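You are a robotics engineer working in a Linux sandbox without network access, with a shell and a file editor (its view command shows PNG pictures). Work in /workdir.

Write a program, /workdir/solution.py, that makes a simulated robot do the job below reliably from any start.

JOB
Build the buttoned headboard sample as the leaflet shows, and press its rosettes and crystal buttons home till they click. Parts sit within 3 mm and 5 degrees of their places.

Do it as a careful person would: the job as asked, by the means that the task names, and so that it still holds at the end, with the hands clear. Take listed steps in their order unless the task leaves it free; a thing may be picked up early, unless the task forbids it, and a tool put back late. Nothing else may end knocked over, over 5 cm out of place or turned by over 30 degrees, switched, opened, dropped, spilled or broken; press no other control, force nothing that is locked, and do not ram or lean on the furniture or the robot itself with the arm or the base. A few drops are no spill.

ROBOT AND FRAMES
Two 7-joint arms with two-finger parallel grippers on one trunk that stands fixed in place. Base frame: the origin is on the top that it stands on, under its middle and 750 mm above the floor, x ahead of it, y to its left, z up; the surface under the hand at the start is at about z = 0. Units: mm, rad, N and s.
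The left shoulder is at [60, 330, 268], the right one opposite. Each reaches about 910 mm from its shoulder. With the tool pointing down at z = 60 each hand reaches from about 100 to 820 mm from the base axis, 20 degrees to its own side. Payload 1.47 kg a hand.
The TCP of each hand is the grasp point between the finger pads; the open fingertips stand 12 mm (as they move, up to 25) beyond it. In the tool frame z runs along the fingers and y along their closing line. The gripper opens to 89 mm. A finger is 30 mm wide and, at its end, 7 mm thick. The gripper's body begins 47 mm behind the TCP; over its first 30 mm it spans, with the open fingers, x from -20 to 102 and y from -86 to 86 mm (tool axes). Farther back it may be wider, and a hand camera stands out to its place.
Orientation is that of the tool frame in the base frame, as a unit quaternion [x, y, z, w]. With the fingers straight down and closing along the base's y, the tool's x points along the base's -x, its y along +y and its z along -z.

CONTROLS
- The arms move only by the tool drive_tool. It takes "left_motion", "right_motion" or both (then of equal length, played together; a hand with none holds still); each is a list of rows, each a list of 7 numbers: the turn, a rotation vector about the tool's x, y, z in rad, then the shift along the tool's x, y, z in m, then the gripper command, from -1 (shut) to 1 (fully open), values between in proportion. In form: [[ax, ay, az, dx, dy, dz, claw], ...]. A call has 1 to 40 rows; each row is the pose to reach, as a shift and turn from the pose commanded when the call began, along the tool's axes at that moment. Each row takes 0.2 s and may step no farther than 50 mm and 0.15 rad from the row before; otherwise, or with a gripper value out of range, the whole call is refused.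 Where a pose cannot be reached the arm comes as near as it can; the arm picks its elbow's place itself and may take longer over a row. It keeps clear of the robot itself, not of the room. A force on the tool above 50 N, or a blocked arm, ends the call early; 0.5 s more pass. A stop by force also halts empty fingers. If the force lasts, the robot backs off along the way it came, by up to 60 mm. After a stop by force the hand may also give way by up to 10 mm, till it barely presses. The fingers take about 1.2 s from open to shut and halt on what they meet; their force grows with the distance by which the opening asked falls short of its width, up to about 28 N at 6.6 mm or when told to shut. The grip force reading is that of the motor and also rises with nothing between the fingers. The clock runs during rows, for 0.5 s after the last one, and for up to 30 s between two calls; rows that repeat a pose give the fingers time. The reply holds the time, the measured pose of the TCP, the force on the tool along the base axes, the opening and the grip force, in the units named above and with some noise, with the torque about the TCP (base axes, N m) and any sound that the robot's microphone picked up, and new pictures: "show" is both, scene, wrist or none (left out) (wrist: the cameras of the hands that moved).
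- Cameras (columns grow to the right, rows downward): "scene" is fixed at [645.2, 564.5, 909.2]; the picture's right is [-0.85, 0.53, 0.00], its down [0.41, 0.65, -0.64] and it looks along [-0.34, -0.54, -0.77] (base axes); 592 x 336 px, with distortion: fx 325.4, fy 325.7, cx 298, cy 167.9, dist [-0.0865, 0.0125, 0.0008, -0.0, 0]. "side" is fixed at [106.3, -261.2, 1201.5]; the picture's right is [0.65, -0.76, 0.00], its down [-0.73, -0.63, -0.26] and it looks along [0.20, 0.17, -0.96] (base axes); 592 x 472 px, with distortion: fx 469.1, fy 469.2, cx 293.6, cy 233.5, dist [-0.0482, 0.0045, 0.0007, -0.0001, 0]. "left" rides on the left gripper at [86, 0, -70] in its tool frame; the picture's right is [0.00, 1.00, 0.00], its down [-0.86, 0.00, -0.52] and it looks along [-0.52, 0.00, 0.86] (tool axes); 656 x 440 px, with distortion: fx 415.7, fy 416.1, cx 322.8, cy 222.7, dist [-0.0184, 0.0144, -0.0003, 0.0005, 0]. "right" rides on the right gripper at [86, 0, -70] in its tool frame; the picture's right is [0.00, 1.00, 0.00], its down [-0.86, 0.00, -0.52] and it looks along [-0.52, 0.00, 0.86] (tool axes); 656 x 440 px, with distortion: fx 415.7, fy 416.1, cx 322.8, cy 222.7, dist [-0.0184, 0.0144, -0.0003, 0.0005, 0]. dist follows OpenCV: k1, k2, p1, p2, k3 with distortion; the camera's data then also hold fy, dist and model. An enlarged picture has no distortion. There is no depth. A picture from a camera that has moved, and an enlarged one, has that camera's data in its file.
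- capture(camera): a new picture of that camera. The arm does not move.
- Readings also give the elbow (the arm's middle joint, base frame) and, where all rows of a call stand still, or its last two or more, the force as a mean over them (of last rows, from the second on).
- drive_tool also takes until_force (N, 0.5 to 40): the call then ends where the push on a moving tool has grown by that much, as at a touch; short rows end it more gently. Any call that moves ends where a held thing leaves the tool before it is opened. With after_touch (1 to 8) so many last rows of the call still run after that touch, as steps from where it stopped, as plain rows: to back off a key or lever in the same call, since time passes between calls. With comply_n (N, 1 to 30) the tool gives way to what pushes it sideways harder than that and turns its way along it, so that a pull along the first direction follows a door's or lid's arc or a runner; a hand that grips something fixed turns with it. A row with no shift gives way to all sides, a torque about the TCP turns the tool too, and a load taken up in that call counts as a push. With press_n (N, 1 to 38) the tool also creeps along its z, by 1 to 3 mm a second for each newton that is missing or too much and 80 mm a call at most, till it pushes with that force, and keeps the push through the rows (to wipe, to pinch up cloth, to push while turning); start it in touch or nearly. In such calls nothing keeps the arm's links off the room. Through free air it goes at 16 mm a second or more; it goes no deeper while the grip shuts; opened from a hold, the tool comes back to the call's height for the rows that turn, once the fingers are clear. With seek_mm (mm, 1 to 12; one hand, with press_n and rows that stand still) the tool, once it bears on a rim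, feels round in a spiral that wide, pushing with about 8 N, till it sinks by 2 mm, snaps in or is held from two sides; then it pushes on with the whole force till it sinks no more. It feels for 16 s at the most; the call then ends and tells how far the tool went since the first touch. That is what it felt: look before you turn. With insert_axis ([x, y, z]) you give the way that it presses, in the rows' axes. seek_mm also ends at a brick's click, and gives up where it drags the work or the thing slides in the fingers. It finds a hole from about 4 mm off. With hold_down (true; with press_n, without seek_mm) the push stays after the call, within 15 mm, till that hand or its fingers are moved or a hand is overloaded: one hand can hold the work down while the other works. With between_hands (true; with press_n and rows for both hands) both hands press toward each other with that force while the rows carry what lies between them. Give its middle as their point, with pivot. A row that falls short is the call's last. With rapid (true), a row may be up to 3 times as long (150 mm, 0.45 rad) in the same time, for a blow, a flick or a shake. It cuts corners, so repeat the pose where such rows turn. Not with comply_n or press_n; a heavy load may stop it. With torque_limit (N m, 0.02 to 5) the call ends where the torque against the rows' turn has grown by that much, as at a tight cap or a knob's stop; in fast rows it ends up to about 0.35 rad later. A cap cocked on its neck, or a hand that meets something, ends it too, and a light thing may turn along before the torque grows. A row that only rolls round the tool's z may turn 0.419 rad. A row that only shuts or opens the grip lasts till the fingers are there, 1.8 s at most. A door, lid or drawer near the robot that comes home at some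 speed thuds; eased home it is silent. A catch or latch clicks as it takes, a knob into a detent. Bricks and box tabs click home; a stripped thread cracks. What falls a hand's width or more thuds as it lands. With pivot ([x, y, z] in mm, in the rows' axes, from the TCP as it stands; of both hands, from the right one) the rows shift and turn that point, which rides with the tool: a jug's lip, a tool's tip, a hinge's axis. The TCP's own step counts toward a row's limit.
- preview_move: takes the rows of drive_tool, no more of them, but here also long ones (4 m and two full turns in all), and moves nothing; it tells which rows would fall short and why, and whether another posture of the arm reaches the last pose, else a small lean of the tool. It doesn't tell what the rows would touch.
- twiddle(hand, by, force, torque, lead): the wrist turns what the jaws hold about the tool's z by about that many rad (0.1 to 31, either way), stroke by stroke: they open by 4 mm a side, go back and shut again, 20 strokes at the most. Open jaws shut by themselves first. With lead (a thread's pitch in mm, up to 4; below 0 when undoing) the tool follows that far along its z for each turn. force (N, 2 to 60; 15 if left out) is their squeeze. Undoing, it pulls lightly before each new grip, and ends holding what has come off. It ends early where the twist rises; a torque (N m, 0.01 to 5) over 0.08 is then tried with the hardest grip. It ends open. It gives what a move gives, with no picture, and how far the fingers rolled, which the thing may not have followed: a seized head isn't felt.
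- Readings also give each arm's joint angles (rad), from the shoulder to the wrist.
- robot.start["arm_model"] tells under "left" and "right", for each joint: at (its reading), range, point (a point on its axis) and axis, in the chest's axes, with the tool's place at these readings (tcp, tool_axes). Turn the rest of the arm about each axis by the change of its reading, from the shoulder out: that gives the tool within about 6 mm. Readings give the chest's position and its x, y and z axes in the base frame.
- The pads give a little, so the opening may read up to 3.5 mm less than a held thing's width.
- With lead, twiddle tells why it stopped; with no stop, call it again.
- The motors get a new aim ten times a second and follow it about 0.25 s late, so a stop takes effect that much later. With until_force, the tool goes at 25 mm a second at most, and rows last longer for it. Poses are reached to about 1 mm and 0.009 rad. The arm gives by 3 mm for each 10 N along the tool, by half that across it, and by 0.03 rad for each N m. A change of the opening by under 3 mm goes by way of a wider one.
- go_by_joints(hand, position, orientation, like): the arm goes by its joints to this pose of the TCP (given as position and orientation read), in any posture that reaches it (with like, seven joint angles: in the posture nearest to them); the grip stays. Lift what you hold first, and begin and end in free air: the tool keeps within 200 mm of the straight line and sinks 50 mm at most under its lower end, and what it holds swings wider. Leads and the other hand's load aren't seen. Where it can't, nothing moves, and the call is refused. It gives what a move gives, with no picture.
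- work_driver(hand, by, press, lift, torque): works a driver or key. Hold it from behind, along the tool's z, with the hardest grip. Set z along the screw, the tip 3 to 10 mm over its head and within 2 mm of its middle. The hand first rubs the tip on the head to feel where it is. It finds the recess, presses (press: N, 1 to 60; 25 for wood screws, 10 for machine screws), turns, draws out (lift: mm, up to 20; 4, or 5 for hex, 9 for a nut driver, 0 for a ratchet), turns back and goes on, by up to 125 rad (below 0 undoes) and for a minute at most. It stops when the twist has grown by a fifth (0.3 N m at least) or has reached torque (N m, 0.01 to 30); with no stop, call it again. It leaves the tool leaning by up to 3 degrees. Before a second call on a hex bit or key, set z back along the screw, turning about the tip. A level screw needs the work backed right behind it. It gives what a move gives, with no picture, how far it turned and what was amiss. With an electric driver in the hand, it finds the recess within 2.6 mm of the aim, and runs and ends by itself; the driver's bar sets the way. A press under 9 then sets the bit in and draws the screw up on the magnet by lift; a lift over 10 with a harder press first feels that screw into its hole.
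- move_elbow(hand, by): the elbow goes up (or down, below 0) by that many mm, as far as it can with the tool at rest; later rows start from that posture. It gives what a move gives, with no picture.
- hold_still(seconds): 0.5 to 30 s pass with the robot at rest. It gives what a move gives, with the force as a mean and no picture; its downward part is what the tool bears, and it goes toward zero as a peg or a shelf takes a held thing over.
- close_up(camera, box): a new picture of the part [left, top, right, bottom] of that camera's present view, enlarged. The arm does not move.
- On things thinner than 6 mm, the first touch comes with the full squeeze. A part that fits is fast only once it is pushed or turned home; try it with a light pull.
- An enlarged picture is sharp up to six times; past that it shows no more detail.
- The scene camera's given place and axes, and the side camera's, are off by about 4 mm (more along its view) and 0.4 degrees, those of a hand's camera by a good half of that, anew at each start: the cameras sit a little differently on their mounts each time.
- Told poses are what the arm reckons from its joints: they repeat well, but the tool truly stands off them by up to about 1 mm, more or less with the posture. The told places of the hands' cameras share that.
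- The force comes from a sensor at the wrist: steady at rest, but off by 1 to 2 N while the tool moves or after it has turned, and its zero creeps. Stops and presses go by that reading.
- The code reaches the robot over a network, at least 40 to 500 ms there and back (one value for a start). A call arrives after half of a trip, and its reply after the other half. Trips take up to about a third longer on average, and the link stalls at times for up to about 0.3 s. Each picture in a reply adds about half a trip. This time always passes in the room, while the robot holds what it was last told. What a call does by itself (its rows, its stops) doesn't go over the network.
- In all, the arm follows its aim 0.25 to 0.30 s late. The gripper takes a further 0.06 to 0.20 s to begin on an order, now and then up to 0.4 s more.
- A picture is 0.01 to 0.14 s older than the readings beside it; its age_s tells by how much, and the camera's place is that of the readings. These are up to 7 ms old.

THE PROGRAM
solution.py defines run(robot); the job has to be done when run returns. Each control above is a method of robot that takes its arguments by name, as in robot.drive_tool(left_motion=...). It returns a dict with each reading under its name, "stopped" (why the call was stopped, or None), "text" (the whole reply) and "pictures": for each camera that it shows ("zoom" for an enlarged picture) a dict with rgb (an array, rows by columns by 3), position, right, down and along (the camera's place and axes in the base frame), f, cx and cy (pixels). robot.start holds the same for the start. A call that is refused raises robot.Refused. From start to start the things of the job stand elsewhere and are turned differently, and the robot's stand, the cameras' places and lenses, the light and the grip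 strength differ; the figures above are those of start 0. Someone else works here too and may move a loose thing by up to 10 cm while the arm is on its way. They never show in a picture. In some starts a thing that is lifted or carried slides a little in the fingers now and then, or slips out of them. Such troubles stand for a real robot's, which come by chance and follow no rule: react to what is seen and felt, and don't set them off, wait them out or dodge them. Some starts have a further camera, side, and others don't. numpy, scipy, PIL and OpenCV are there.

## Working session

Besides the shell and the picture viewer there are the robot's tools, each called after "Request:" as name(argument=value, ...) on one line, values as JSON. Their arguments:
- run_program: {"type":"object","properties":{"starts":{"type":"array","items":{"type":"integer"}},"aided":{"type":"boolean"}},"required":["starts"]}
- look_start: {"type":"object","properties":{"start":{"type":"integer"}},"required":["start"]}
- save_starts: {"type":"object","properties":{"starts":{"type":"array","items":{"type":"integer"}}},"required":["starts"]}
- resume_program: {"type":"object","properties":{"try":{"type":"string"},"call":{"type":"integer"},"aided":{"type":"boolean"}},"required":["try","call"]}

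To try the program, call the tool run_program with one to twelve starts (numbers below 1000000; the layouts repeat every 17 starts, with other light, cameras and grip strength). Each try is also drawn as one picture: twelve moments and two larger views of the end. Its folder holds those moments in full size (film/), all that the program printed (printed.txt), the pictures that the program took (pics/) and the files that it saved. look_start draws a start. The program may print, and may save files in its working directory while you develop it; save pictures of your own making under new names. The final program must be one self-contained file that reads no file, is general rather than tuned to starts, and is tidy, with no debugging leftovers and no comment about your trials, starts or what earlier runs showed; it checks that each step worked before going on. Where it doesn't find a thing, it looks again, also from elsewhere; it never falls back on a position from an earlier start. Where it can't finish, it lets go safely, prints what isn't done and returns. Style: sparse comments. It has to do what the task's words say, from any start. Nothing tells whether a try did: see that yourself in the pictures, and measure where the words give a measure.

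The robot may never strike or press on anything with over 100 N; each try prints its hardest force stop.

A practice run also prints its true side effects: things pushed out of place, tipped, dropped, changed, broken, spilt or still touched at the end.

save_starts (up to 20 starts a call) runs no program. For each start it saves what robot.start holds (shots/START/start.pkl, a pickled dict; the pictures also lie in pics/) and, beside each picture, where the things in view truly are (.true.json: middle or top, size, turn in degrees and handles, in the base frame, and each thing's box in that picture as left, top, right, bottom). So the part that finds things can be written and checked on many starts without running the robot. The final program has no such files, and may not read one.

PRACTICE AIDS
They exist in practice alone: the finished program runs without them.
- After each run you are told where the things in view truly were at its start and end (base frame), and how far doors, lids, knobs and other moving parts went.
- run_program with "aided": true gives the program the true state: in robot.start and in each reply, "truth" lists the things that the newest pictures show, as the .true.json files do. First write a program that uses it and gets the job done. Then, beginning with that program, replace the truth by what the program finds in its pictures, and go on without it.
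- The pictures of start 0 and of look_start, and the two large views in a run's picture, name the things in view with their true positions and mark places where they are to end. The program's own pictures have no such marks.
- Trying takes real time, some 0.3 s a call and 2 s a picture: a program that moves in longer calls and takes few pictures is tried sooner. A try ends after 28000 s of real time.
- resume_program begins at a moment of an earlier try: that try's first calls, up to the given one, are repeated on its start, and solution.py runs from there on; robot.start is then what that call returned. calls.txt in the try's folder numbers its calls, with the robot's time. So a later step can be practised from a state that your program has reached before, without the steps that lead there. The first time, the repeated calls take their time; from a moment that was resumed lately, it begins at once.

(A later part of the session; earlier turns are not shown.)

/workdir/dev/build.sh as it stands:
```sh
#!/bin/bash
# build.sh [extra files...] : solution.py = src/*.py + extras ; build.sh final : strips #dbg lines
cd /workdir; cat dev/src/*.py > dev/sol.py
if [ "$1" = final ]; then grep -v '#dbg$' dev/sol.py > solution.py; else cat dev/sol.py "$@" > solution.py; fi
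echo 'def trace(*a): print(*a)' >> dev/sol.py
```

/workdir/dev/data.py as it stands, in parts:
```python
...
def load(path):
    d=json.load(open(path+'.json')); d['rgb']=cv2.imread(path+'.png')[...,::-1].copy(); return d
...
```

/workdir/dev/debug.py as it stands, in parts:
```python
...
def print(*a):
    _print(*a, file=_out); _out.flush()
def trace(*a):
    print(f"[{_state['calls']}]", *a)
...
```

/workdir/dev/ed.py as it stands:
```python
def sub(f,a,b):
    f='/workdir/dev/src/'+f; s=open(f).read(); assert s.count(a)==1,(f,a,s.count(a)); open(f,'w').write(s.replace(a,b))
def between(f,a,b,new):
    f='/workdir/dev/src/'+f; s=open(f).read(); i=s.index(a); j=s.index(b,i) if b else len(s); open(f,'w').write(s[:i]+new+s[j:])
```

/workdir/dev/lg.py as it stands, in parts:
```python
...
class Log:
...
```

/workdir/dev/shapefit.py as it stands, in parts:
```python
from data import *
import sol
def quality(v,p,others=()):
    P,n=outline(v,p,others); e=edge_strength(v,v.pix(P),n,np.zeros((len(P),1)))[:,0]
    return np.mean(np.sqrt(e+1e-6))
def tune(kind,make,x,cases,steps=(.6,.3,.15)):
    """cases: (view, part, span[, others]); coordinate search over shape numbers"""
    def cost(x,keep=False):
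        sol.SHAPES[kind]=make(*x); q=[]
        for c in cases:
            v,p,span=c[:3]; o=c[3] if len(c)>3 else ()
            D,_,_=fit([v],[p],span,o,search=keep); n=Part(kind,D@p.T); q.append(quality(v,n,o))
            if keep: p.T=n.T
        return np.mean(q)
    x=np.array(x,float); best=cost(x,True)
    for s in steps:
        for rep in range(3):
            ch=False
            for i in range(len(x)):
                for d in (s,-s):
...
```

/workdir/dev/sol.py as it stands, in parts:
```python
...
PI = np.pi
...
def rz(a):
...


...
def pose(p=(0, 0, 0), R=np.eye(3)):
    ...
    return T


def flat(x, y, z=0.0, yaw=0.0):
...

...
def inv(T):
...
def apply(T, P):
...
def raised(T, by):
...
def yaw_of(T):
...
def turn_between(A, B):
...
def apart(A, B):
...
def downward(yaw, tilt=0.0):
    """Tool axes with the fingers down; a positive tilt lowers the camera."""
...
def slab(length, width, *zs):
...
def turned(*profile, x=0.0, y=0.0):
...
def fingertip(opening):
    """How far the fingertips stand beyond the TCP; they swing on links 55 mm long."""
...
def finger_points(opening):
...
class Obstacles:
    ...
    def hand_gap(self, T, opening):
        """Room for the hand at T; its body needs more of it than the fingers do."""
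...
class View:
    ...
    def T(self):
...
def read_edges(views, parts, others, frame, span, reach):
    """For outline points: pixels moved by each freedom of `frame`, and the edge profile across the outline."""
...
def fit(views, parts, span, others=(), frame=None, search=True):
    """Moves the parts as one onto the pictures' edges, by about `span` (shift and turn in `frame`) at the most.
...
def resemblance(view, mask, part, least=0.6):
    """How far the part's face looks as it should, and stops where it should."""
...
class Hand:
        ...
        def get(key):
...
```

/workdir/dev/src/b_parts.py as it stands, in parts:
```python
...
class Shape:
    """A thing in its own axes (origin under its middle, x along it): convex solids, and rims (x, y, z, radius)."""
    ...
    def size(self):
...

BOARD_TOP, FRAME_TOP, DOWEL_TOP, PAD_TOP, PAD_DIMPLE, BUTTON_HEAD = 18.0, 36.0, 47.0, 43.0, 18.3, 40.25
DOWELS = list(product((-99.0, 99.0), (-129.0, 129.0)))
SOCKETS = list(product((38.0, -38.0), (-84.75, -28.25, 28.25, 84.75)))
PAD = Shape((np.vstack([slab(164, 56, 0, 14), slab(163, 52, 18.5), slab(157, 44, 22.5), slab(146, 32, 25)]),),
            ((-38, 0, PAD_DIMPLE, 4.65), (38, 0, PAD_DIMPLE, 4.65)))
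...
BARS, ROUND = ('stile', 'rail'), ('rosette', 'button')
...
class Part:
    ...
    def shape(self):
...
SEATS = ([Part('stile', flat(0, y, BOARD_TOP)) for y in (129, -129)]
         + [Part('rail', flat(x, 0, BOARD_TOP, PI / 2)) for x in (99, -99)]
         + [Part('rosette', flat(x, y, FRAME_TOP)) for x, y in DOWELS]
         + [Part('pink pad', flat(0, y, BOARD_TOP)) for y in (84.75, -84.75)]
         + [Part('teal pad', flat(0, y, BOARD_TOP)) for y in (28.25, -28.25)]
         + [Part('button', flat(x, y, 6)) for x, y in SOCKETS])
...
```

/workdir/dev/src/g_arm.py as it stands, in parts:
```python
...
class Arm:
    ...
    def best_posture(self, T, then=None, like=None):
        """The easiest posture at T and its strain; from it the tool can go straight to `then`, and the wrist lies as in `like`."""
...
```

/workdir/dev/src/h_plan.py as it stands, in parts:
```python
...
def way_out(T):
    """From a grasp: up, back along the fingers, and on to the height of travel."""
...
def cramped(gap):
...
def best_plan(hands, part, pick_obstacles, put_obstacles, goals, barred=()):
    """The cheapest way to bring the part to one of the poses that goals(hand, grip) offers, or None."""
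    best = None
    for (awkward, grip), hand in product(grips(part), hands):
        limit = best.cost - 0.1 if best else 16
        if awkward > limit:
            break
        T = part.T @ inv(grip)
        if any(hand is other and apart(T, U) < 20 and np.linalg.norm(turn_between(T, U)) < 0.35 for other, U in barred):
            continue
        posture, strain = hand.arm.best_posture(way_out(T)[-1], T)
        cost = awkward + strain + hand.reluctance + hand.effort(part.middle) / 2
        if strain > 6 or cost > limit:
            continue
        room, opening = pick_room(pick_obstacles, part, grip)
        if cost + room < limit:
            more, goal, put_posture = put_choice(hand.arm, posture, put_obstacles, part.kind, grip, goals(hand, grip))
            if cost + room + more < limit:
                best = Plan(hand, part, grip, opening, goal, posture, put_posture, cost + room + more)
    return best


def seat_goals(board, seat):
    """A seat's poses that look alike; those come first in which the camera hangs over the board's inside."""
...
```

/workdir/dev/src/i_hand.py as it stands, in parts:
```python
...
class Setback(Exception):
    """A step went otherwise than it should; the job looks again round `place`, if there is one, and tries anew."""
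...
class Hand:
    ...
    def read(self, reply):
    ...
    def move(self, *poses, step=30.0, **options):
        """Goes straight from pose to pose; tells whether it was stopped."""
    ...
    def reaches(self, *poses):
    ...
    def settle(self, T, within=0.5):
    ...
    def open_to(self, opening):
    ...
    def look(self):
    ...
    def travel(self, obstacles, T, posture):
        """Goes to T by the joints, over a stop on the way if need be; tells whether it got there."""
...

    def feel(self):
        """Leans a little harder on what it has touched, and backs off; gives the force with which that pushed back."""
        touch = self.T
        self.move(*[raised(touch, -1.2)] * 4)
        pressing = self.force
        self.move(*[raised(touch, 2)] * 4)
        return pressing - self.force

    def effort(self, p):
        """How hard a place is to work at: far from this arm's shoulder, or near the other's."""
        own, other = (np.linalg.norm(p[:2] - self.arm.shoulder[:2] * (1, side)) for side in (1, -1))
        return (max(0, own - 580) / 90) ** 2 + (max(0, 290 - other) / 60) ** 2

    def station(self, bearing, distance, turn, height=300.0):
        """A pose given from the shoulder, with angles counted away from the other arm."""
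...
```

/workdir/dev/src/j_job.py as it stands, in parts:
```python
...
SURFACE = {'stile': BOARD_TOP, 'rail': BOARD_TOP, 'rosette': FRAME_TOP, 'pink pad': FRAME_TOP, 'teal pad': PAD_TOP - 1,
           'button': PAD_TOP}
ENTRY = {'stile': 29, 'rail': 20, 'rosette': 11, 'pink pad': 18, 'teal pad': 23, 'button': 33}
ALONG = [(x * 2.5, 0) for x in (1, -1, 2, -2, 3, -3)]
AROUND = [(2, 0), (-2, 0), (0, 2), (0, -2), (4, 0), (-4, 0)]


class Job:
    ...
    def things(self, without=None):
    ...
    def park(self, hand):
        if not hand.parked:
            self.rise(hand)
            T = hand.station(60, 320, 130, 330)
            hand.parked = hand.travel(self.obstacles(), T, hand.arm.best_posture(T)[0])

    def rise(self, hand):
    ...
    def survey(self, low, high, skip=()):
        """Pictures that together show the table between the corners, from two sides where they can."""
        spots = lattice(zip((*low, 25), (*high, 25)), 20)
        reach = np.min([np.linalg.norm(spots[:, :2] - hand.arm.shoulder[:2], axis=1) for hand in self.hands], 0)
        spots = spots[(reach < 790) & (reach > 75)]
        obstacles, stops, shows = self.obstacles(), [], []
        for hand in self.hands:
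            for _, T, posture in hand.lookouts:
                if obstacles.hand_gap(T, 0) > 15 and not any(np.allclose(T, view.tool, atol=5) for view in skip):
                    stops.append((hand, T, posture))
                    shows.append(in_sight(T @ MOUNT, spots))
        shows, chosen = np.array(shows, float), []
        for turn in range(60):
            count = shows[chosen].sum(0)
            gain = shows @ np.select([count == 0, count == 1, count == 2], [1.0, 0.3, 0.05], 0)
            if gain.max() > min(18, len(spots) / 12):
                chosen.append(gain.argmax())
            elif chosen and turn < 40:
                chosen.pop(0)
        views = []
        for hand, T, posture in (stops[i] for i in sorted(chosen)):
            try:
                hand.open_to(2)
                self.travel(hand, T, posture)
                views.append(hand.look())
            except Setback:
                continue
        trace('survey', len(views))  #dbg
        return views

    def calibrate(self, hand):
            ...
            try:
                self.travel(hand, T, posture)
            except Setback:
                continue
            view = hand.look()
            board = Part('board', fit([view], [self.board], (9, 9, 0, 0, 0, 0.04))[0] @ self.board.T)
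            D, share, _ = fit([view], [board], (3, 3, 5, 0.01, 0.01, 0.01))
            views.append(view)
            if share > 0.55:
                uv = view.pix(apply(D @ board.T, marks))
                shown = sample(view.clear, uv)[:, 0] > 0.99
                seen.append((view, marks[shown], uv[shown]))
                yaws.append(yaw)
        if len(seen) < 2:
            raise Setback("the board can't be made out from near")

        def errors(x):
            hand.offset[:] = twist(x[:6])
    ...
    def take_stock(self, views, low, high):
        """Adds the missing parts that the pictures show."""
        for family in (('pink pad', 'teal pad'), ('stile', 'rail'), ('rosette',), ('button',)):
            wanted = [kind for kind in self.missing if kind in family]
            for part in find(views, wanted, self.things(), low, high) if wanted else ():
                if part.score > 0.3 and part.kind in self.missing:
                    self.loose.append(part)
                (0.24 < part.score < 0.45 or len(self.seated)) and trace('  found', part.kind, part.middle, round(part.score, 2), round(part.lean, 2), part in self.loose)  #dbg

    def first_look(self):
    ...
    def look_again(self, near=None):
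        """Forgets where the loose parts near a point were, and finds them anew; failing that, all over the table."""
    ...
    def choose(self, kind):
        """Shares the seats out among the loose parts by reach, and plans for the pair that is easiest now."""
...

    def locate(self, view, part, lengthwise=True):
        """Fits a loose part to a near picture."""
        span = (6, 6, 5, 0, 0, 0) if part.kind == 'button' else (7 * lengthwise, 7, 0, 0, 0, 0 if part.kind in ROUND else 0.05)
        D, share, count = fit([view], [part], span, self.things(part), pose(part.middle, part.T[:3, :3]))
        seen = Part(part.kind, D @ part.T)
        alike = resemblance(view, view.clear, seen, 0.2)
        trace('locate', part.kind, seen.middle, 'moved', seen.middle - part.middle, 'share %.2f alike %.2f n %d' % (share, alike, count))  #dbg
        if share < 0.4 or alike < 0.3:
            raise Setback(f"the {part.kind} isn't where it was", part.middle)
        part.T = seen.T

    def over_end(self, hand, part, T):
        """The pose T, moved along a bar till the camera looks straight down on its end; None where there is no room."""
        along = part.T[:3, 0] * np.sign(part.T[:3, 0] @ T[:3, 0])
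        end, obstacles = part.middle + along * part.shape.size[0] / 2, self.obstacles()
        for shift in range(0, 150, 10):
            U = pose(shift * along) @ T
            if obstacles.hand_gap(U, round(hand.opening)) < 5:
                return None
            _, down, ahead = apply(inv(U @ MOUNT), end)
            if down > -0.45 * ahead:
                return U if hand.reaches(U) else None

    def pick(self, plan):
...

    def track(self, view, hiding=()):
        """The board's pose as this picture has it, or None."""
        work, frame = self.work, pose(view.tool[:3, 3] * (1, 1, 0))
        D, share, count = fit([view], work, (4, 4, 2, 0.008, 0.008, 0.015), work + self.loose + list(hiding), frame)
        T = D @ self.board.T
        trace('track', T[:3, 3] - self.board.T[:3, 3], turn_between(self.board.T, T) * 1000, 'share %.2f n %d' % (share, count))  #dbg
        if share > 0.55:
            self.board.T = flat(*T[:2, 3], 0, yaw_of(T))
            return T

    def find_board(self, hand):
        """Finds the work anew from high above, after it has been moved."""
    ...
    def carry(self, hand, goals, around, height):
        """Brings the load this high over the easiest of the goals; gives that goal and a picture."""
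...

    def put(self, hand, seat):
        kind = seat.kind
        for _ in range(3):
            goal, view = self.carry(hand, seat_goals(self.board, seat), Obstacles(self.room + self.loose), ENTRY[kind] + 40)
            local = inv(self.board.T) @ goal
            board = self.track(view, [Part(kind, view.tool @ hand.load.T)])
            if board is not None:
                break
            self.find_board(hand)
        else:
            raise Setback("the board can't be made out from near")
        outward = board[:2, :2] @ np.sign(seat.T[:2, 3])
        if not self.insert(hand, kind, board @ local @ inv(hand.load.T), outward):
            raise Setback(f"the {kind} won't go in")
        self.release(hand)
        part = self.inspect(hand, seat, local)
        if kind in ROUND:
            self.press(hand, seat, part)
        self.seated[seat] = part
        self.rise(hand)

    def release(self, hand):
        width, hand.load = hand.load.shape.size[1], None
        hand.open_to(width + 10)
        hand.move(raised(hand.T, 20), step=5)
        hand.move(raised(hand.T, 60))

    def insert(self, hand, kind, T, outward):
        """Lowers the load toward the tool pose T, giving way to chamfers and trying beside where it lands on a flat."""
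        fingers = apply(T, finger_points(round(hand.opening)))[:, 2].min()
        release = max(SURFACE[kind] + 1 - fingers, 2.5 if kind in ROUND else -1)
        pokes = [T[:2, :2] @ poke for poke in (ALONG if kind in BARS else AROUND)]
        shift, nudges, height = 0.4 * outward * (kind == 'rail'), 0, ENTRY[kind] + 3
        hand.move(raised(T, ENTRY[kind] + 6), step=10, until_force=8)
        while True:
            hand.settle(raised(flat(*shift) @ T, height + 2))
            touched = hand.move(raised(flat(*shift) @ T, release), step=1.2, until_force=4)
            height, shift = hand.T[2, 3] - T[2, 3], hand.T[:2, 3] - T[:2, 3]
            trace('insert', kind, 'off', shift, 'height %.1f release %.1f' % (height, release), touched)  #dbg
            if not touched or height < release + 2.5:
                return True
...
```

View /workdir/dev/m.png

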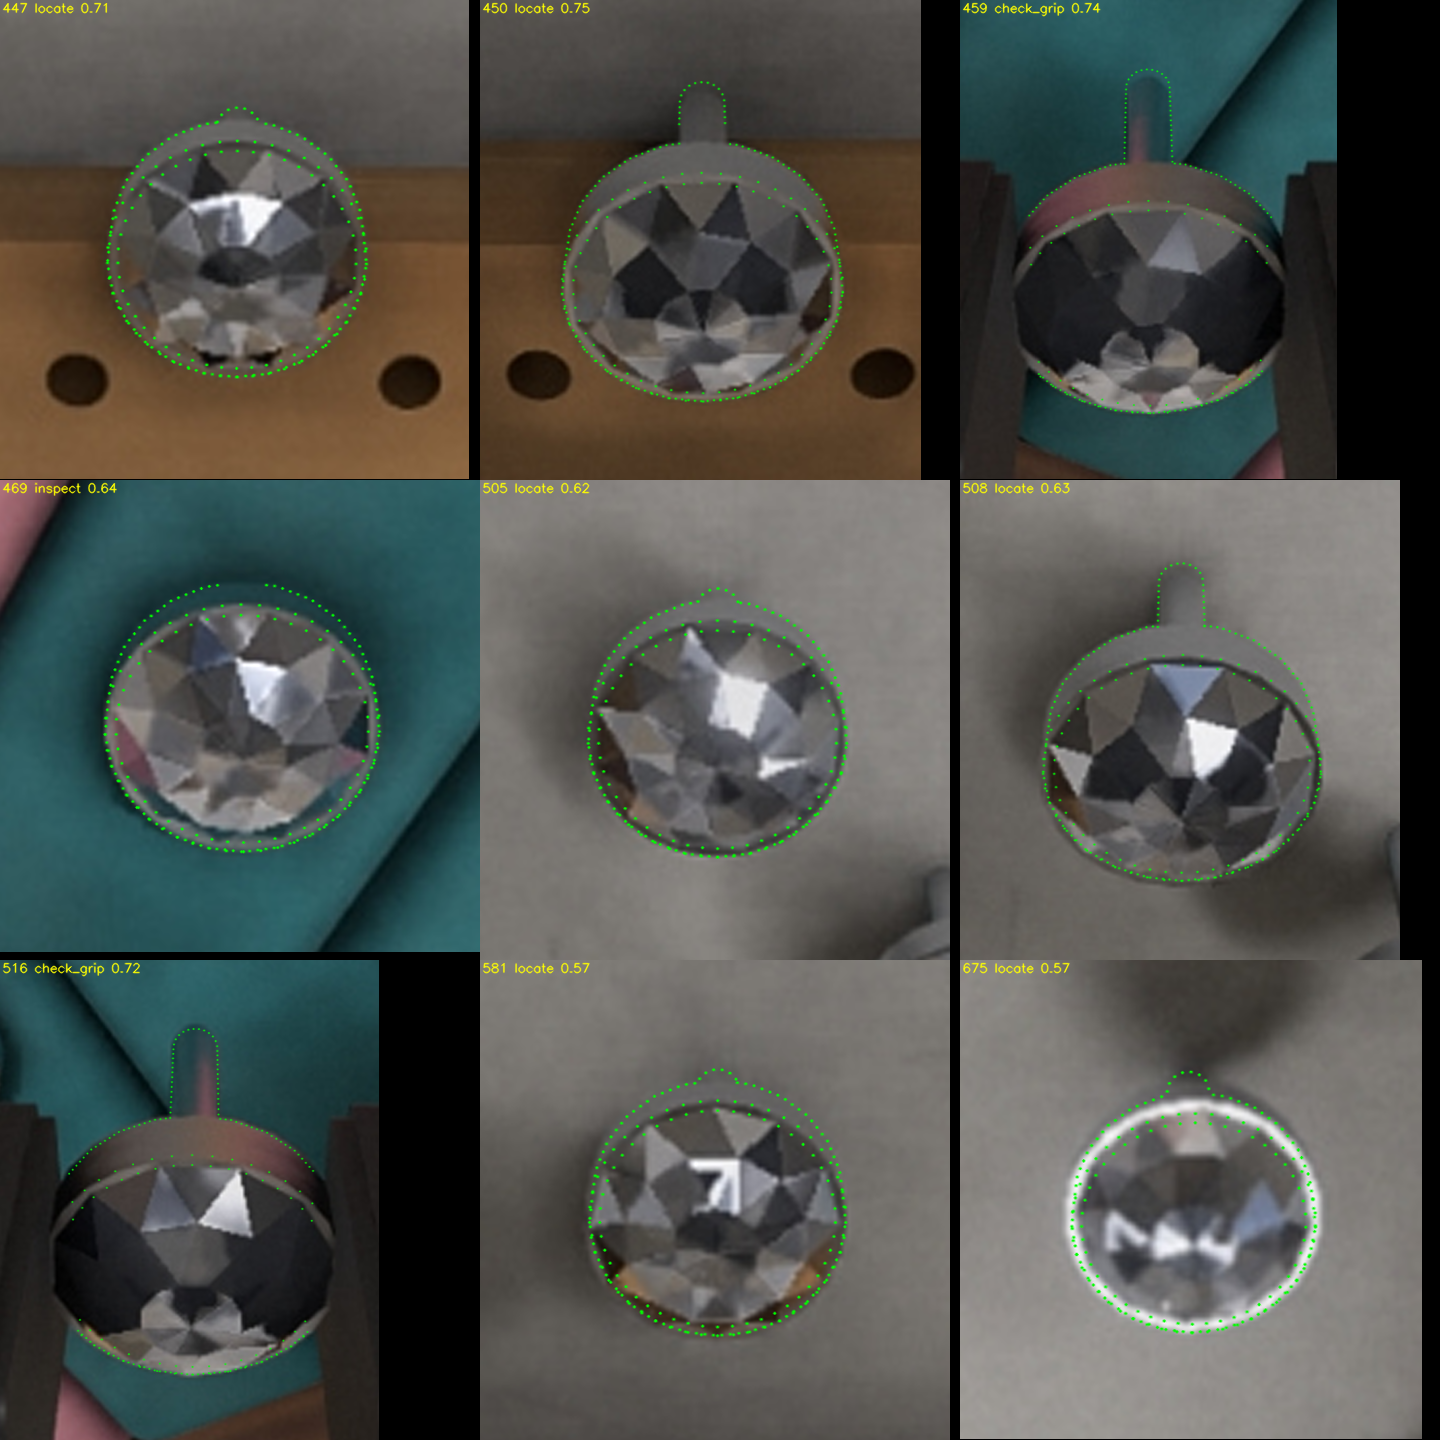

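```bash
cd /workdir/dev; python lg.py 016_start0 338 341 348 365 402 443 -full
```

```text
(no output)
```

View /workdir/dev/m.png

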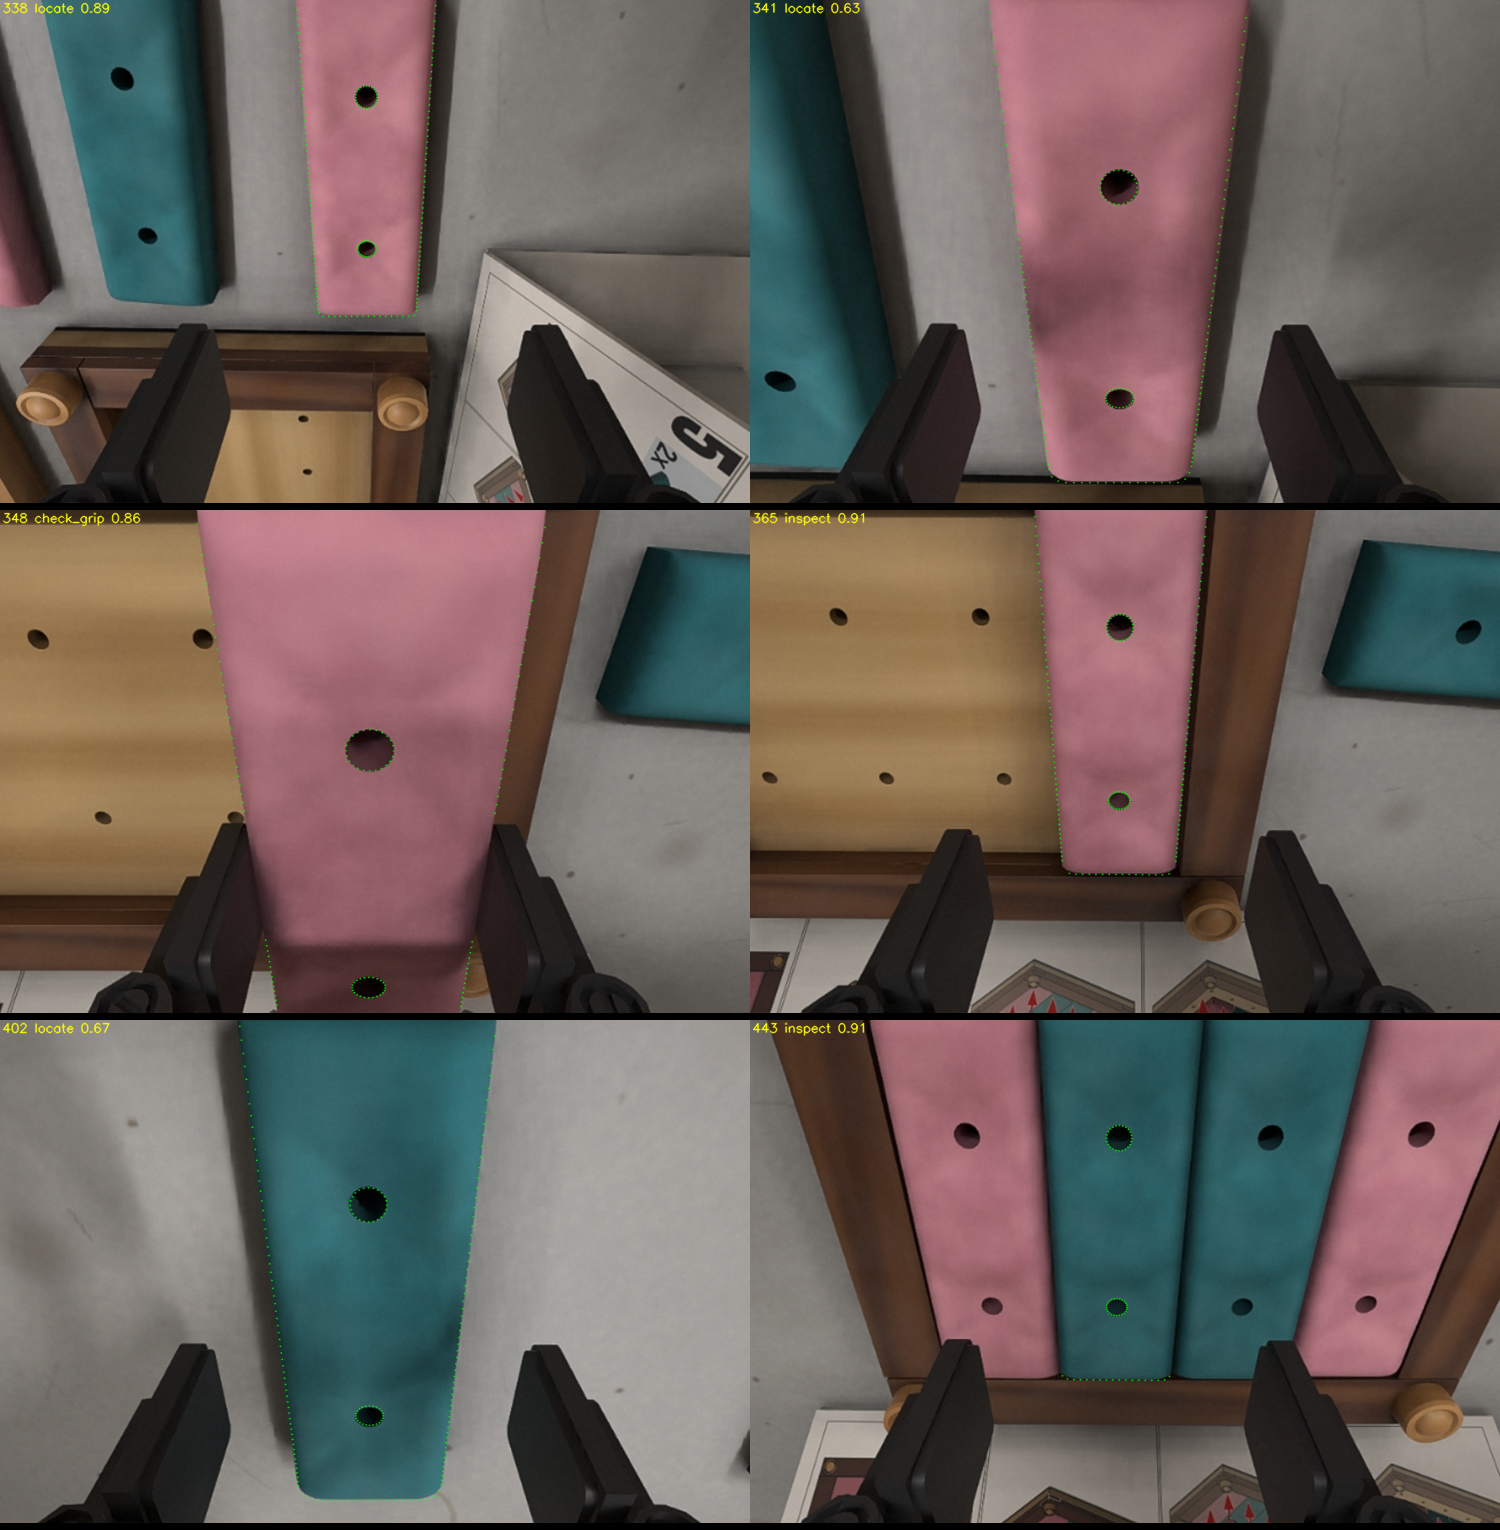

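```bash
cd /workdir/dev; cat > t13.py <<'E'
from lg import *
from shapefit import *
kind=sys.argv[1]
cases=[]
for run in ('016_start0','016_start1'):
    L=Log(run)
    for c,w,V,P,span,O,frame,(D,q,n) in L.cases(who=['locate'],kind=kind):
        p=Part('pink pad' if kind=='pad' else kind,D@P[0].T)
        if kind=='button':
            z=p.T[2,3]; z0=6 if z>4 else 0
            p.T=P[0].T.copy(); p.T[2,3]=z0
        if n>50: cases.append((V[0],p,(2,2,0,0,0,.01 if kind=='pad' else 0)))
print(len(cases))
if kind=='pad':
    def make(w,h0,l1,w1,z1,l2,w2,z2,l3,w3,zd,r,hx,l0):
        return Shape((np.vstack([slab(l0,w,0,h0),slab(l1,w1,z1),slab(l2,w2,z2),slab(l3,w3,25)]),),((-hx,0,zd,r),(hx,0,zd,r)))
    x=tune('pink pad',make,[56,14,163,52,18.5,157,44,22.5,146,32,18.3,4.65,38,164],cases,steps=(1,.5,.2))
else:
    def make(r0,z0,z1,z2,r3,z3,r4,z4,ri,rs):
        return Shape((turned((r0,z0),(15,z1),(15,z2),(r3,z3),(r4,z4)),turned((rs,0),(rs,31))),((0,0,z2,15),(0,0,z2,ri)))
    x=tune('button',make,[7.5,31,37,43.5,10,47.5,4,49,13.8,3],cases,steps=(.6,.3,.15))
for v,p,s in cases[:12]:
    D,q,n=fit([v],[p],(3,3,3,0,0,0)); D0,q0,n=fit([v],[p],s); print(v.id,D[:3,3],round(q,2),round(q0,2))
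E
(timeout 550 python t13.py pad > a.txt 2>&1 &) ; timeout 550 python t13.py button; sleep 5; cat a.txt
```

```text
32
0.6 [ 7.5 31.  37.  43.5 10.  47.5  4.  49.  13.8  3. ] 0.331355476091562
0.3 [ 7.5 31.  37.  43.5 10.  47.5  4.  49.  13.8  2.7] 0.33287045161893103
0.15 [ 7.5 31.  37.  43.5 10.  47.5  4.  49.  13.8  2.7] 0.33251485446620155
447 [-0.21  0.    0.43] 0.74 0.71
450 [ 0.05  0.   -0.07] 0.77 0.78
477 [ 0.23  0.01 -0.5 ] 0.57 0.58
480 [ 0.24 -0.01 -0.38] 0.66 0.66
505 [ 0.06  0.18 -0.37] 0.63 0.61
508 [ 0.15  0.24 -0.44] 0.59 0.62
552 [ 0.48  0.02 -0.98] 0.57 0.55
555 [ 0.44  0.05 -0.57] 0.65 0.66
581 [ 1.04  0.14 -3.01] 0.58 0.49
584 [ 0.36 -0.02 -0.48] 0.69 0.68
617 [ 0.13  0.2  -0.48] 0.62 0.62
620 [ 0.14  0.28 -0.46] 0.67 0.64
16
1 [ 56.    15.   161.    53.    17.5  156.    41.    22.5  146.    32.    19.3    4.65  38.   161.  ] 0.5513935906283713
0.5 [ 56.    15.   160.5   53.    17.5  156.    41.    22.5  146.    32.    19.3    4.65  38.   161.  ] 0.5514425462048478
0.2 [ 56.    15.2  160.9   52.8   17.5  156.2   40.6   22.5  146.    32.    19.3    4.65  38.   161.2 ] 0.5518374975840182
338 [0.   0.06 0.19] 0.93 0.9
341 [-0.01  0.19  0.26] 0.96 0.9
369 [-0.   -0.01  0.01] 0.88 0.88
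372 [-0.02 -0.21  0.29] 0.9 0.85
399 [ 0.    0.28 -0.6 ] 0.86 0.86
402 [ 0.    0.01 -0.01] 0.9 0.92
423 [-0.    0.33 -0.75] 0.88 0.89
426 [ 0.01  0.08 -0.1 ] 0.89 0.9
299 [-0.   -0.03 -0.09] 0.85 0.89
302 [-0.    0.2   0.27] 0.9 0.88
331 [ 0.02 -0.06 -0.14] 0.93 0.91
334 [-0.01  0.05  0.06] 0.94 0.89
```

```bash
cd /workdir/dev; cat > t14.py <<'E'
# share of track when the board is truly shifted
from lg import *
import sol
L=Log('016_start0')
def shares(v,work,others,frame):
    D,q,n=fit([v],work,(4,4,2,.008,.008,.015),others,frame)
    M={p:Part(p.kind,D@p.T) for p in work}
    near=np.arange(-2.5,2.6,.5)
    rates,prof=read_edges([v],M.values(),[M.get(o,o) for o in others],D@frame,np.array([1,1,0,0,0,0.]),near)
    b=prof[:,3:8].max(1); inner=(prof[:,3:8].max(1)>=prof[:,[2,8]].max(1)); w=b**2/(b**2+.02**2)*inner
    u=rates/np.linalg.norm(rates,axis=1,keepdims=True)
    A=(u*w[:,None]).T@u; B=u.T@u
    return q,np.linalg.eigvals(np.linalg.solve(B+3*np.eye(2),A)).min(),n
for c,w,V,P,span,O,frame,out in list(L.cases(who=['track']))[::3]:
    r=[]
    for d in ((0,0),(12,0),(0,12),(30,0),(0,30),(0,56),(25,25)):
        S=flat(*d); M={p:Part(p.kind,S@p.T) for p in P}
        q,e,n=shares(V[0],list(M.values()),[M.get(o,o) for o in O],frame); r.append(f'{q:.2f}/{e:.2f}')
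    print(c,n,*r)
E
python t14.py
```

```text
90 105 0.81/0.90 0.23/0.17 0.27/0.16 0.16/0.13 0.30/0.18 0.58/0.46 0.18/0.11
125 210 0.79/0.94 0.29/0.26 0.33/0.31 0.17/0.14 0.20/0.09 0.64/0.63 0.14/0.15
186 235 0.77/0.89 0.44/0.37 0.31/0.22 0.43/0.44 0.26/0.22 0.57/0.56 0.35/0.28
221 422 0.88/0.95 0.49/0.26 0.38/0.38 0.44/0.15 0.30/0.12 0.56/0.58 0.21/0.14
297 238 0.84/0.87 0.46/0.45 0.50/0.16 0.39/0.40 0.47/0.25 0.60/0.41 0.31/0.15
330 733 0.79/0.75 0.47/0.45 0.40/0.17 0.34/0.30 0.39/0.19 0.47/0.33 0.28/0.19
380 130 0.83/0.85 0.49/0.38 0.32/0.23 0.34/0.29 0.38/0.22 0.81/0.84 0.20/0.23
419 701 0.70/0.71 0.42/0.39 0.29/0.22 0.28/0.24 0.26/0.27 0.18/0.10 0.22/0.21
459 896 0.61/0.63 0.36/0.30 0.33/0.22 0.29/0.30 0.39/0.42 0.32/0.23 0.21/0.20
497 1087 0.68/0.70 0.33/0.29 0.33/0.29 0.26/0.25 0.29/0.31 0.29/0.26 0.24/0.22
563 1026 0.64/0.67 0.28/0.24 0.37/0.35 0.27/0.23 0.24/0.26 0.21/0.21 0.21/0.17
609 1072 0.71/0.78 0.41/0.38 0.32/0.24 0.29/0.24 0.37/0.37 0.34/0.25 0.25/0.24
657 975 0.65/0.72 0.36/0.37 0.33/0.30 0.29/0.31 0.32/0.31 0.42/0.39 0.27/0.24
697 1506 0.64/0.72 0.32/0.34 0.32/0.34 0.31/0.31 0.27/0.28 0.42/0.42 0.23/0.25
```

```bash
cd /workdir/dev; cat > /tmp/e1.py <<'E'
from ed import *
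sub('b_parts.py',"BUTTON_HEAD = 18.0, 36.0, 47.0, 43.0, 18.3, 40.25","BUTTON_HEAD = 18.0, 36.0, 47.0, 43.0, 19.3, 40.25")
sub('b_parts.py',"[slab(164, 56, 0, 14), slab(163, 52, 18.5), slab(157, 44, 22.5), slab(146, 32, 25)]","[slab(163, 56, 0), slab(161, 56, 15.2), slab(161, 53, 17.5), slab(156, 41, 22.5), slab(146, 32, 25)]")
sub('h_plan.py',"""        if any(hand is other and apart(T, U) < 20 and np.linalg.norm(turn_between(T, U)) < 0.35 for other, U in barred):
            continue
""","""        failed = [np.linalg.norm(turn_between(T, U)) for other, U in barred if other is hand and apart(T, U) < 25]
        if min(failed, default=PI) < 0.35:
            continue
""")
sub('h_plan.py',"cost = awkward + strain + hand.reluctance + hand.effort(part.middle) / 2","cost = awkward + strain + hand.reluctance + hand.effort(part.middle) / 2 + 1.2 * len(failed)")
between('i_hand.py',"    def feel(self):","    def effort(",'''    def lower(self, floor):
        """Lowers the load till the tool is at this height, giving way to chamfers; stops where it lands on a flat."""
        self.read(self.robot.hold_still(seconds=0.5))
        rest = self.force
        while self.T[2, 3] > floor + 0.7 and self.move(raised(self.T, floor - self.T[2, 3]), step=1.2, until_force=4):
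            touch, push = self.T[2, 3], np.zeros(3)
            for _ in range(12):
                give = 0.6 * push[:2] / max(1, np.linalg.norm(push[:2]) / 1.4)
                self.move(*[flat(*give, -0.9) @ self.T] * 3)
                push = self.force - rest
                trace('      step %.1f' % (self.T[2, 3] - floor), self.T[:2, 3], push)  #dbg
                if push[2] > 5.5 or self.T[2, 3] < floor + 0.7:
                    return
                if self.T[2, 3] < touch - 2 and push[2] < 1.5:
                    break
            else:
                return

''')
sub('j_job.py',"""ALONG = [(x * 2.5, 0) for x in (1, -1, 2, -2, 3, -3)]
AROUND = [(2, 0), (-2, 0), (0, 2), (0, -2), (4, 0), (-4, 0)]
""","""SPIRAL = [np.sqrt(k) * np.array([np.cos(2.4 * k - 2.4), np.sin(2.4 * k - 2.4)]) for k in range(1, 13)]
""")
sub('j_job.py',"T = hand.station(60, 320, 130, 330)","T = hand.station(95 if hand.side > 0 else 40, 425, 130, 330)")
sub('j_job.py',"                hand.open_to(2)\n","                if not hand.load:\n                    hand.open_to(2)\n")
between('j_job.py',"    def locate(self","    def over_end(",'''    def locate(self, view, part, lengthwise=True):
        """Fits a loose part to a near picture."""
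        span = (7 * lengthwise, 7, 0, 0, 0, 0 if part.kind in ROUND else 0.05)
        D, share, count = fit([view], [part], span, self.things(part), pose(part.middle, rz(yaw_of(part.T))))
        seen = Part(part.kind, D @ part.T)
        alike = resemblance(view, view.clear, seen, 0.2)
        trace('locate', part.kind, seen.middle, 'moved', seen.middle - part.middle, 'share %.2f alike %.2f n %d' % (share, alike, count))  #dbg
        if share < 0.4 or alike < 0.3:
            raise Setback(f"the {part.kind} isn't where it was", part.middle)
        part.T = seen.T

''')
sub('j_job.py',"    def track(self, view, hiding=()):","    def track(self, view, hiding=(), least=0.55):")
sub('j_job.py',"        if share > 0.55:\n            self.board.T = flat","        if share > least:\n            self.board.T = flat")
between('j_job.py',"    def put(self, hand, seat):",None,'''    def put(self, hand, seat):
        kind = seat.kind
        for least in (0.55, 0.45, 0.35):
            goal, view = self.carry(hand, seat_goals(self.board, seat), Obstacles(self.room + self.loose), ENTRY[kind] + 40)
            local = inv(self.board.T) @ goal
            board = self.track(view, [Part(kind, view.tool @ hand.load.T)], least)
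            if board is not None:
                break
            self.find_board(hand)
        else:
            raise Setback("the board can't be made out from near")
        outward = flat(*0.6 * np.sign(seat.T[:2, 3]) * (kind in BARS))
        if not self.insert(hand, kind, board @ outward @ local @ inv(hand.load.T)):
            raise Setback(f"the {kind} won't go in")
        self.release(hand)
        part = self.inspect(hand, seat, local)
        if kind in ROUND:
            hand = self.press(hand, part)
        self.seated[seat] = part
        self.rise(hand)

    def release(self, hand):
        width, hand.load = hand.load.shape.size[1], None
        hand.open_to(width + 10)
        hand.move(raised(hand.T, 20), step=5)
        hand.move(raised(hand.T, 60))

    def insert(self, hand, kind, T):
        """Lowers the load toward the tool pose T; where it lands on a flat, it tries the places round about."""
        fingers = apply(T, finger_points(round(hand.opening)))[:, 2].min()
        release = max(SURFACE[kind] + 1 - fingers, 2.5 if kind in ROUND else -1)
        aim, level, pokes = T, np.inf, []
        hand.move(raised(T, ENTRY[kind] + 6), step=10, until_force=8)
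        while True:
            hand.settle(raised(aim, min(level, ENTRY[kind] + 1) + 4))
            hand.lower(T[2, 3] + release)
            height = hand.T[2, 3] - T[2, 3]
            trace('insert', kind, 'off', hand.T[:2, 3] - T[:2, 3], 'height %.1f release %.1f' % (height, release), height > release + 2)  #dbg
            if height < release + 2:
                return True
            if height < level - 5:
                inside = height < ENTRY[kind] - 5
                spacing = (0.6, 0.6) if inside or 'pad' in kind else (2.2, 1.0) if kind in BARS else (1.4, 1.4)
                middle = pose((*hand.T[:2, 3], T[2, 3]), T[:3, :3]) if np.isfinite(level) else T
                level, pokes = height, [flat(*T[:2, :2] @ (spacing * poke)) @ middle for poke in SPIRAL]
            if not pokes:
                return False
            aim = pokes.pop(0)
            hand.move(raised(hand.T, max(level, height) + 5 - height), step=3)

    def inspect(self, hand, seat, local):
        """Looks how the part sits on the board; gives it in the board's axes."""
        view = hand.look()
        board = self.track(view, [Part(seat.kind, self.board.T @ local)])
        board = self.board.T if board is None else board
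        part = Part(seat.kind, board @ local)
        D, share, count = fit([view], [part], (3, 3, 3, 0.03, 0.03, 0 if seat.kind in ROUND else 0.02), self.work)
        off = inv(board) @ D @ part.T
        trace('inspect', seat.kind, off[:3, 3] - local[:3, 3], turn_between(local, off) * 1000, 'share %.2f n %d' % (share, count), hand.sounds)  #dbg
        return Part(seat.kind, local if seat.kind in ROUND else flat(*off[:2, 3], local[2, 3], yaw_of(off)))

    def pressing_pose(self, part, yaw, tilt=0.0):
        """The tool's pose when the shut fingertips bear on the part's middle, with it home."""
        top = apply(self.board.T @ part.T, (0, 0, part.shape.size[2]))
        return pose(top, downward(yaw, tilt)) @ pose((-12 * np.sign(tilt), 0, -fingertip(0) - 3.5 * abs(tilt)))

    def come_to_press(self, part):
        """Brings the hand that reaches the part best over it; gives that hand and its yaw and tilt."""
        around, options = Obstacles(self.room + self.loose), []
        for hand, yaw, tilt in product(self.hands, np.arange(12) * PI / 6, (0, -0.2, 0.2)):
            way = way_out(self.pressing_pose(part, yaw, tilt))
            posture, strain = hand.arm.best_posture(way[3], way[0])
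            if strain < 6:
                cost = strain + 8 * abs(tilt) + hand.effort(way[0][:3, 3]) + cramped(min(around.hand_gap(T, 0) for T in way))
                options.append((cost, hand, yaw, tilt, way, posture))
        for cost, hand, yaw, tilt, way, posture in sorted(options, key=lambda option: option[0])[:4]:
            if np.isfinite(cost):
                hand.open_to(44)
                self.travel(hand, way[3], posture)
                if hand.reaches(*way[2::-1]):
                    hand.move(way[2])
                    self.track(hand.look(), [Part(part.kind, self.board.T @ part.T)])
                    return hand, yaw, tilt
        raise Setback(f'no hand gets at the {part.kind} to press it')

    def press(self, hand, part):
        """Presses the part home with shut fingertips; gives the hand that did it."""
        yaw, tilt = yaw_of(hand.T) + PI, 0.0
        T = self.pressing_pose(part, yaw)
        if Obstacles(self.room + self.loose).hand_gap(T, 0) < 5 or not hand.reaches(raised(T, 18), raised(T, -3)):
            self.rise(hand)
            hand, yaw, tilt = self.come_to_press(part)
            T = self.pressing_pose(part, yaw, tilt)
        hand.open_to(0)
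        hand.move(raised(T, 18), until_force=8, step=10)
        for force in (10, 18):
            hand.settle(raised(T, 14), 1.0)
            touched = hand.move(raised(T, -8), step=1, until_force=force)
            height = hand.T[2, 3] - T[2, 3]
            trace('press', 'height %.1f' % height, touched, hand.sounds)  #dbg
            hand.move(raised(hand.T, 12), step=5)
            if touched and (hand.sounds[-1:] == ['snap'] or height < 1 and force > 10):
                return hand
        raise Setback(f"the {part.kind} didn't click home")

    def fill(self, kind):
        """Seats one more part of this kind; tells whether it did."""
        place = None
        for _ in range(8):
            try:
                if place is not None or not any(part.kind == kind for part in self.loose):
                    self.look_again(place)
                    if not any(part.kind == kind for part in self.loose):
                        return False
                plan, seat = self.choose(kind)
                if not plan:
                    print('no plan')  #dbg
                    return False
                self.pick(plan)
                self.put(plan.hand, seat)
                return True
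            except Setback as setback:
                print(f'{kind}: {setback}')
                trace('SETBACK')  #dbg
                place = setback.place
                for hand in self.hands:
                    if hand.load:
                        return False
                    self.rise(hand)
        return False


def run(robot):
    job = Job(robot)
    job.first_look()
    for seat in SEATS:
        if not job.fill(seat.kind):
            print('not done:', seat.kind)
            break
    for hand in job.hands:
        job.park(hand)
''')
sub('j_job.py',"(0.24 < part.score < 0.45 or len(self.seated))","(0.27 < part.score < 0.45)")
E
python /tmp/e1.py && bash build.sh dev/debug.py && python - <<'E'
import sys; sys.path.insert(0,'/workdir/dev')
from data import *
s=pickle.load(open('/workdir/shots/0/start.pkl','rb'))
class R: start=s
J=Job(R)
for h in J.hands:
    for turn in range(30,360,30):
        T=h.station(95 if h.side>0 else 40,425,turn,330); q,st=h.arm.best_posture(T); print(h.name,turn,T[:3,3],round(st,2),q)
# pressing pose check
J.board=Part('board',flat(450,0)); p=SEATS[4]
for tilt in (0,.2,-.2):
    T=J.pressing_pose(p,0,tilt); P=apply(T,finger_points(0)); print(tilt,P[P[:,2].argmin()]-apply(J.board.T@p.T,(0,0,18)))
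E
```

```text
Traceback (most recent call last):
  File "/tmp/e1.py", line 1, in <module>
    from ed import *
ModuleNotFoundError: No module named 'ed'
```

```bash
cd /workdir/dev; echo 'PYTHONPATH=/workdir/dev python "$@" && bash /workdir/dev/build.sh dev/debug.py' > e.sh; bash e.sh /tmp/e1.py && cat > t15.py <<'E'
from data import *
s=pickle.load(open('/workdir/shots/0/start.pkl','rb'))
class R: start=s
J=Job(R)
for h in J.hands:
    for turn in range(30,360,50):
        T=h.station(95 if h.side>0 else 40,425,turn,330); q,st=h.arm.best_posture(T); print(h.name,turn,T[:3,3],round(st,2),q)
J.board=Part('board',flat(450,0)); p=SEATS[4]
for tilt in (0,.2,-.2):
    T=J.pressing_pose(p,0,tilt); P=apply(T,finger_points(0)); print(tilt,P[P[:,2].argmin()]-apply(J.board.T@p.T,(0,0,18)))
E
python t15.py
```

```text
left 30 [ 22.96 753.38 330.  ] 0.0 [-1.66 -0.18  0.    1.95  0.    1.38 -2.62]
left 80 [ 22.96 753.38 330.  ] 0.0 [-1.54 -0.19 -0.11  1.95 -0.02  1.38 -1.73]
left 130 [ 22.96 753.38 330.  ] 0.0 [-1.78 -0.19  0.11  1.95  0.02  1.38 -0.89]
left 180 [ 22.96 753.38 330.  ] 0.0 [-1.66 -0.18 -0.    1.95 -0.    1.38 -0.  ]
left 230 [ 22.96 753.38 330.  ] 0.0 [-1.54 -0.19 -0.11  1.95 -0.02  1.38  0.89]
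left 280 [ 22.96 753.38 330.  ] 0.0 [-1.78 -0.19  0.11  1.95  0.02  1.38  1.73]
left 330 [ 22.96 753.38 330.  ] 0.0 [-1.66 -0.18 -0.    1.95 -0.    1.38  2.62]
right 30 [ 385.57 -603.18  330.  ] 0.0 [-0.7  -0.18 -0.    1.95  0.    1.38 -2.62]
right 80 [ 385.57 -603.18  330.  ] 0.0 [-0.58 -0.19 -0.11  1.95 -0.02  1.38 -1.73]
right 130 [ 385.57 -603.18  330.  ] 0.0 [-0.82 -0.19  0.11  1.95  0.02  1.38 -0.89]
right 180 [ 385.57 -603.18  330.  ] 0.0 [-0.7  -0.18 -0.    1.95 -0.    1.38  0.  ]
right 230 [ 385.57 -603.18  330.  ] 0.0 [-0.58 -0.19 -0.11  1.95 -0.02  1.38  0.89]
right 280 [ 385.57 -603.18  330.  ] 0.0 [-0.82 -0.19  0.11  1.95  0.02  1.38  1.73]
right 330 [ 385.57 -603.18  330.  ] 0.0 [-0.7  -0.18 -0.    1.95 -0.    1.38  2.62]
0 [15.5  0.   0. ]
0.2 [-3.57  0.   -0.01]
-0.2 [ 3.57  0.   -0.01]
```

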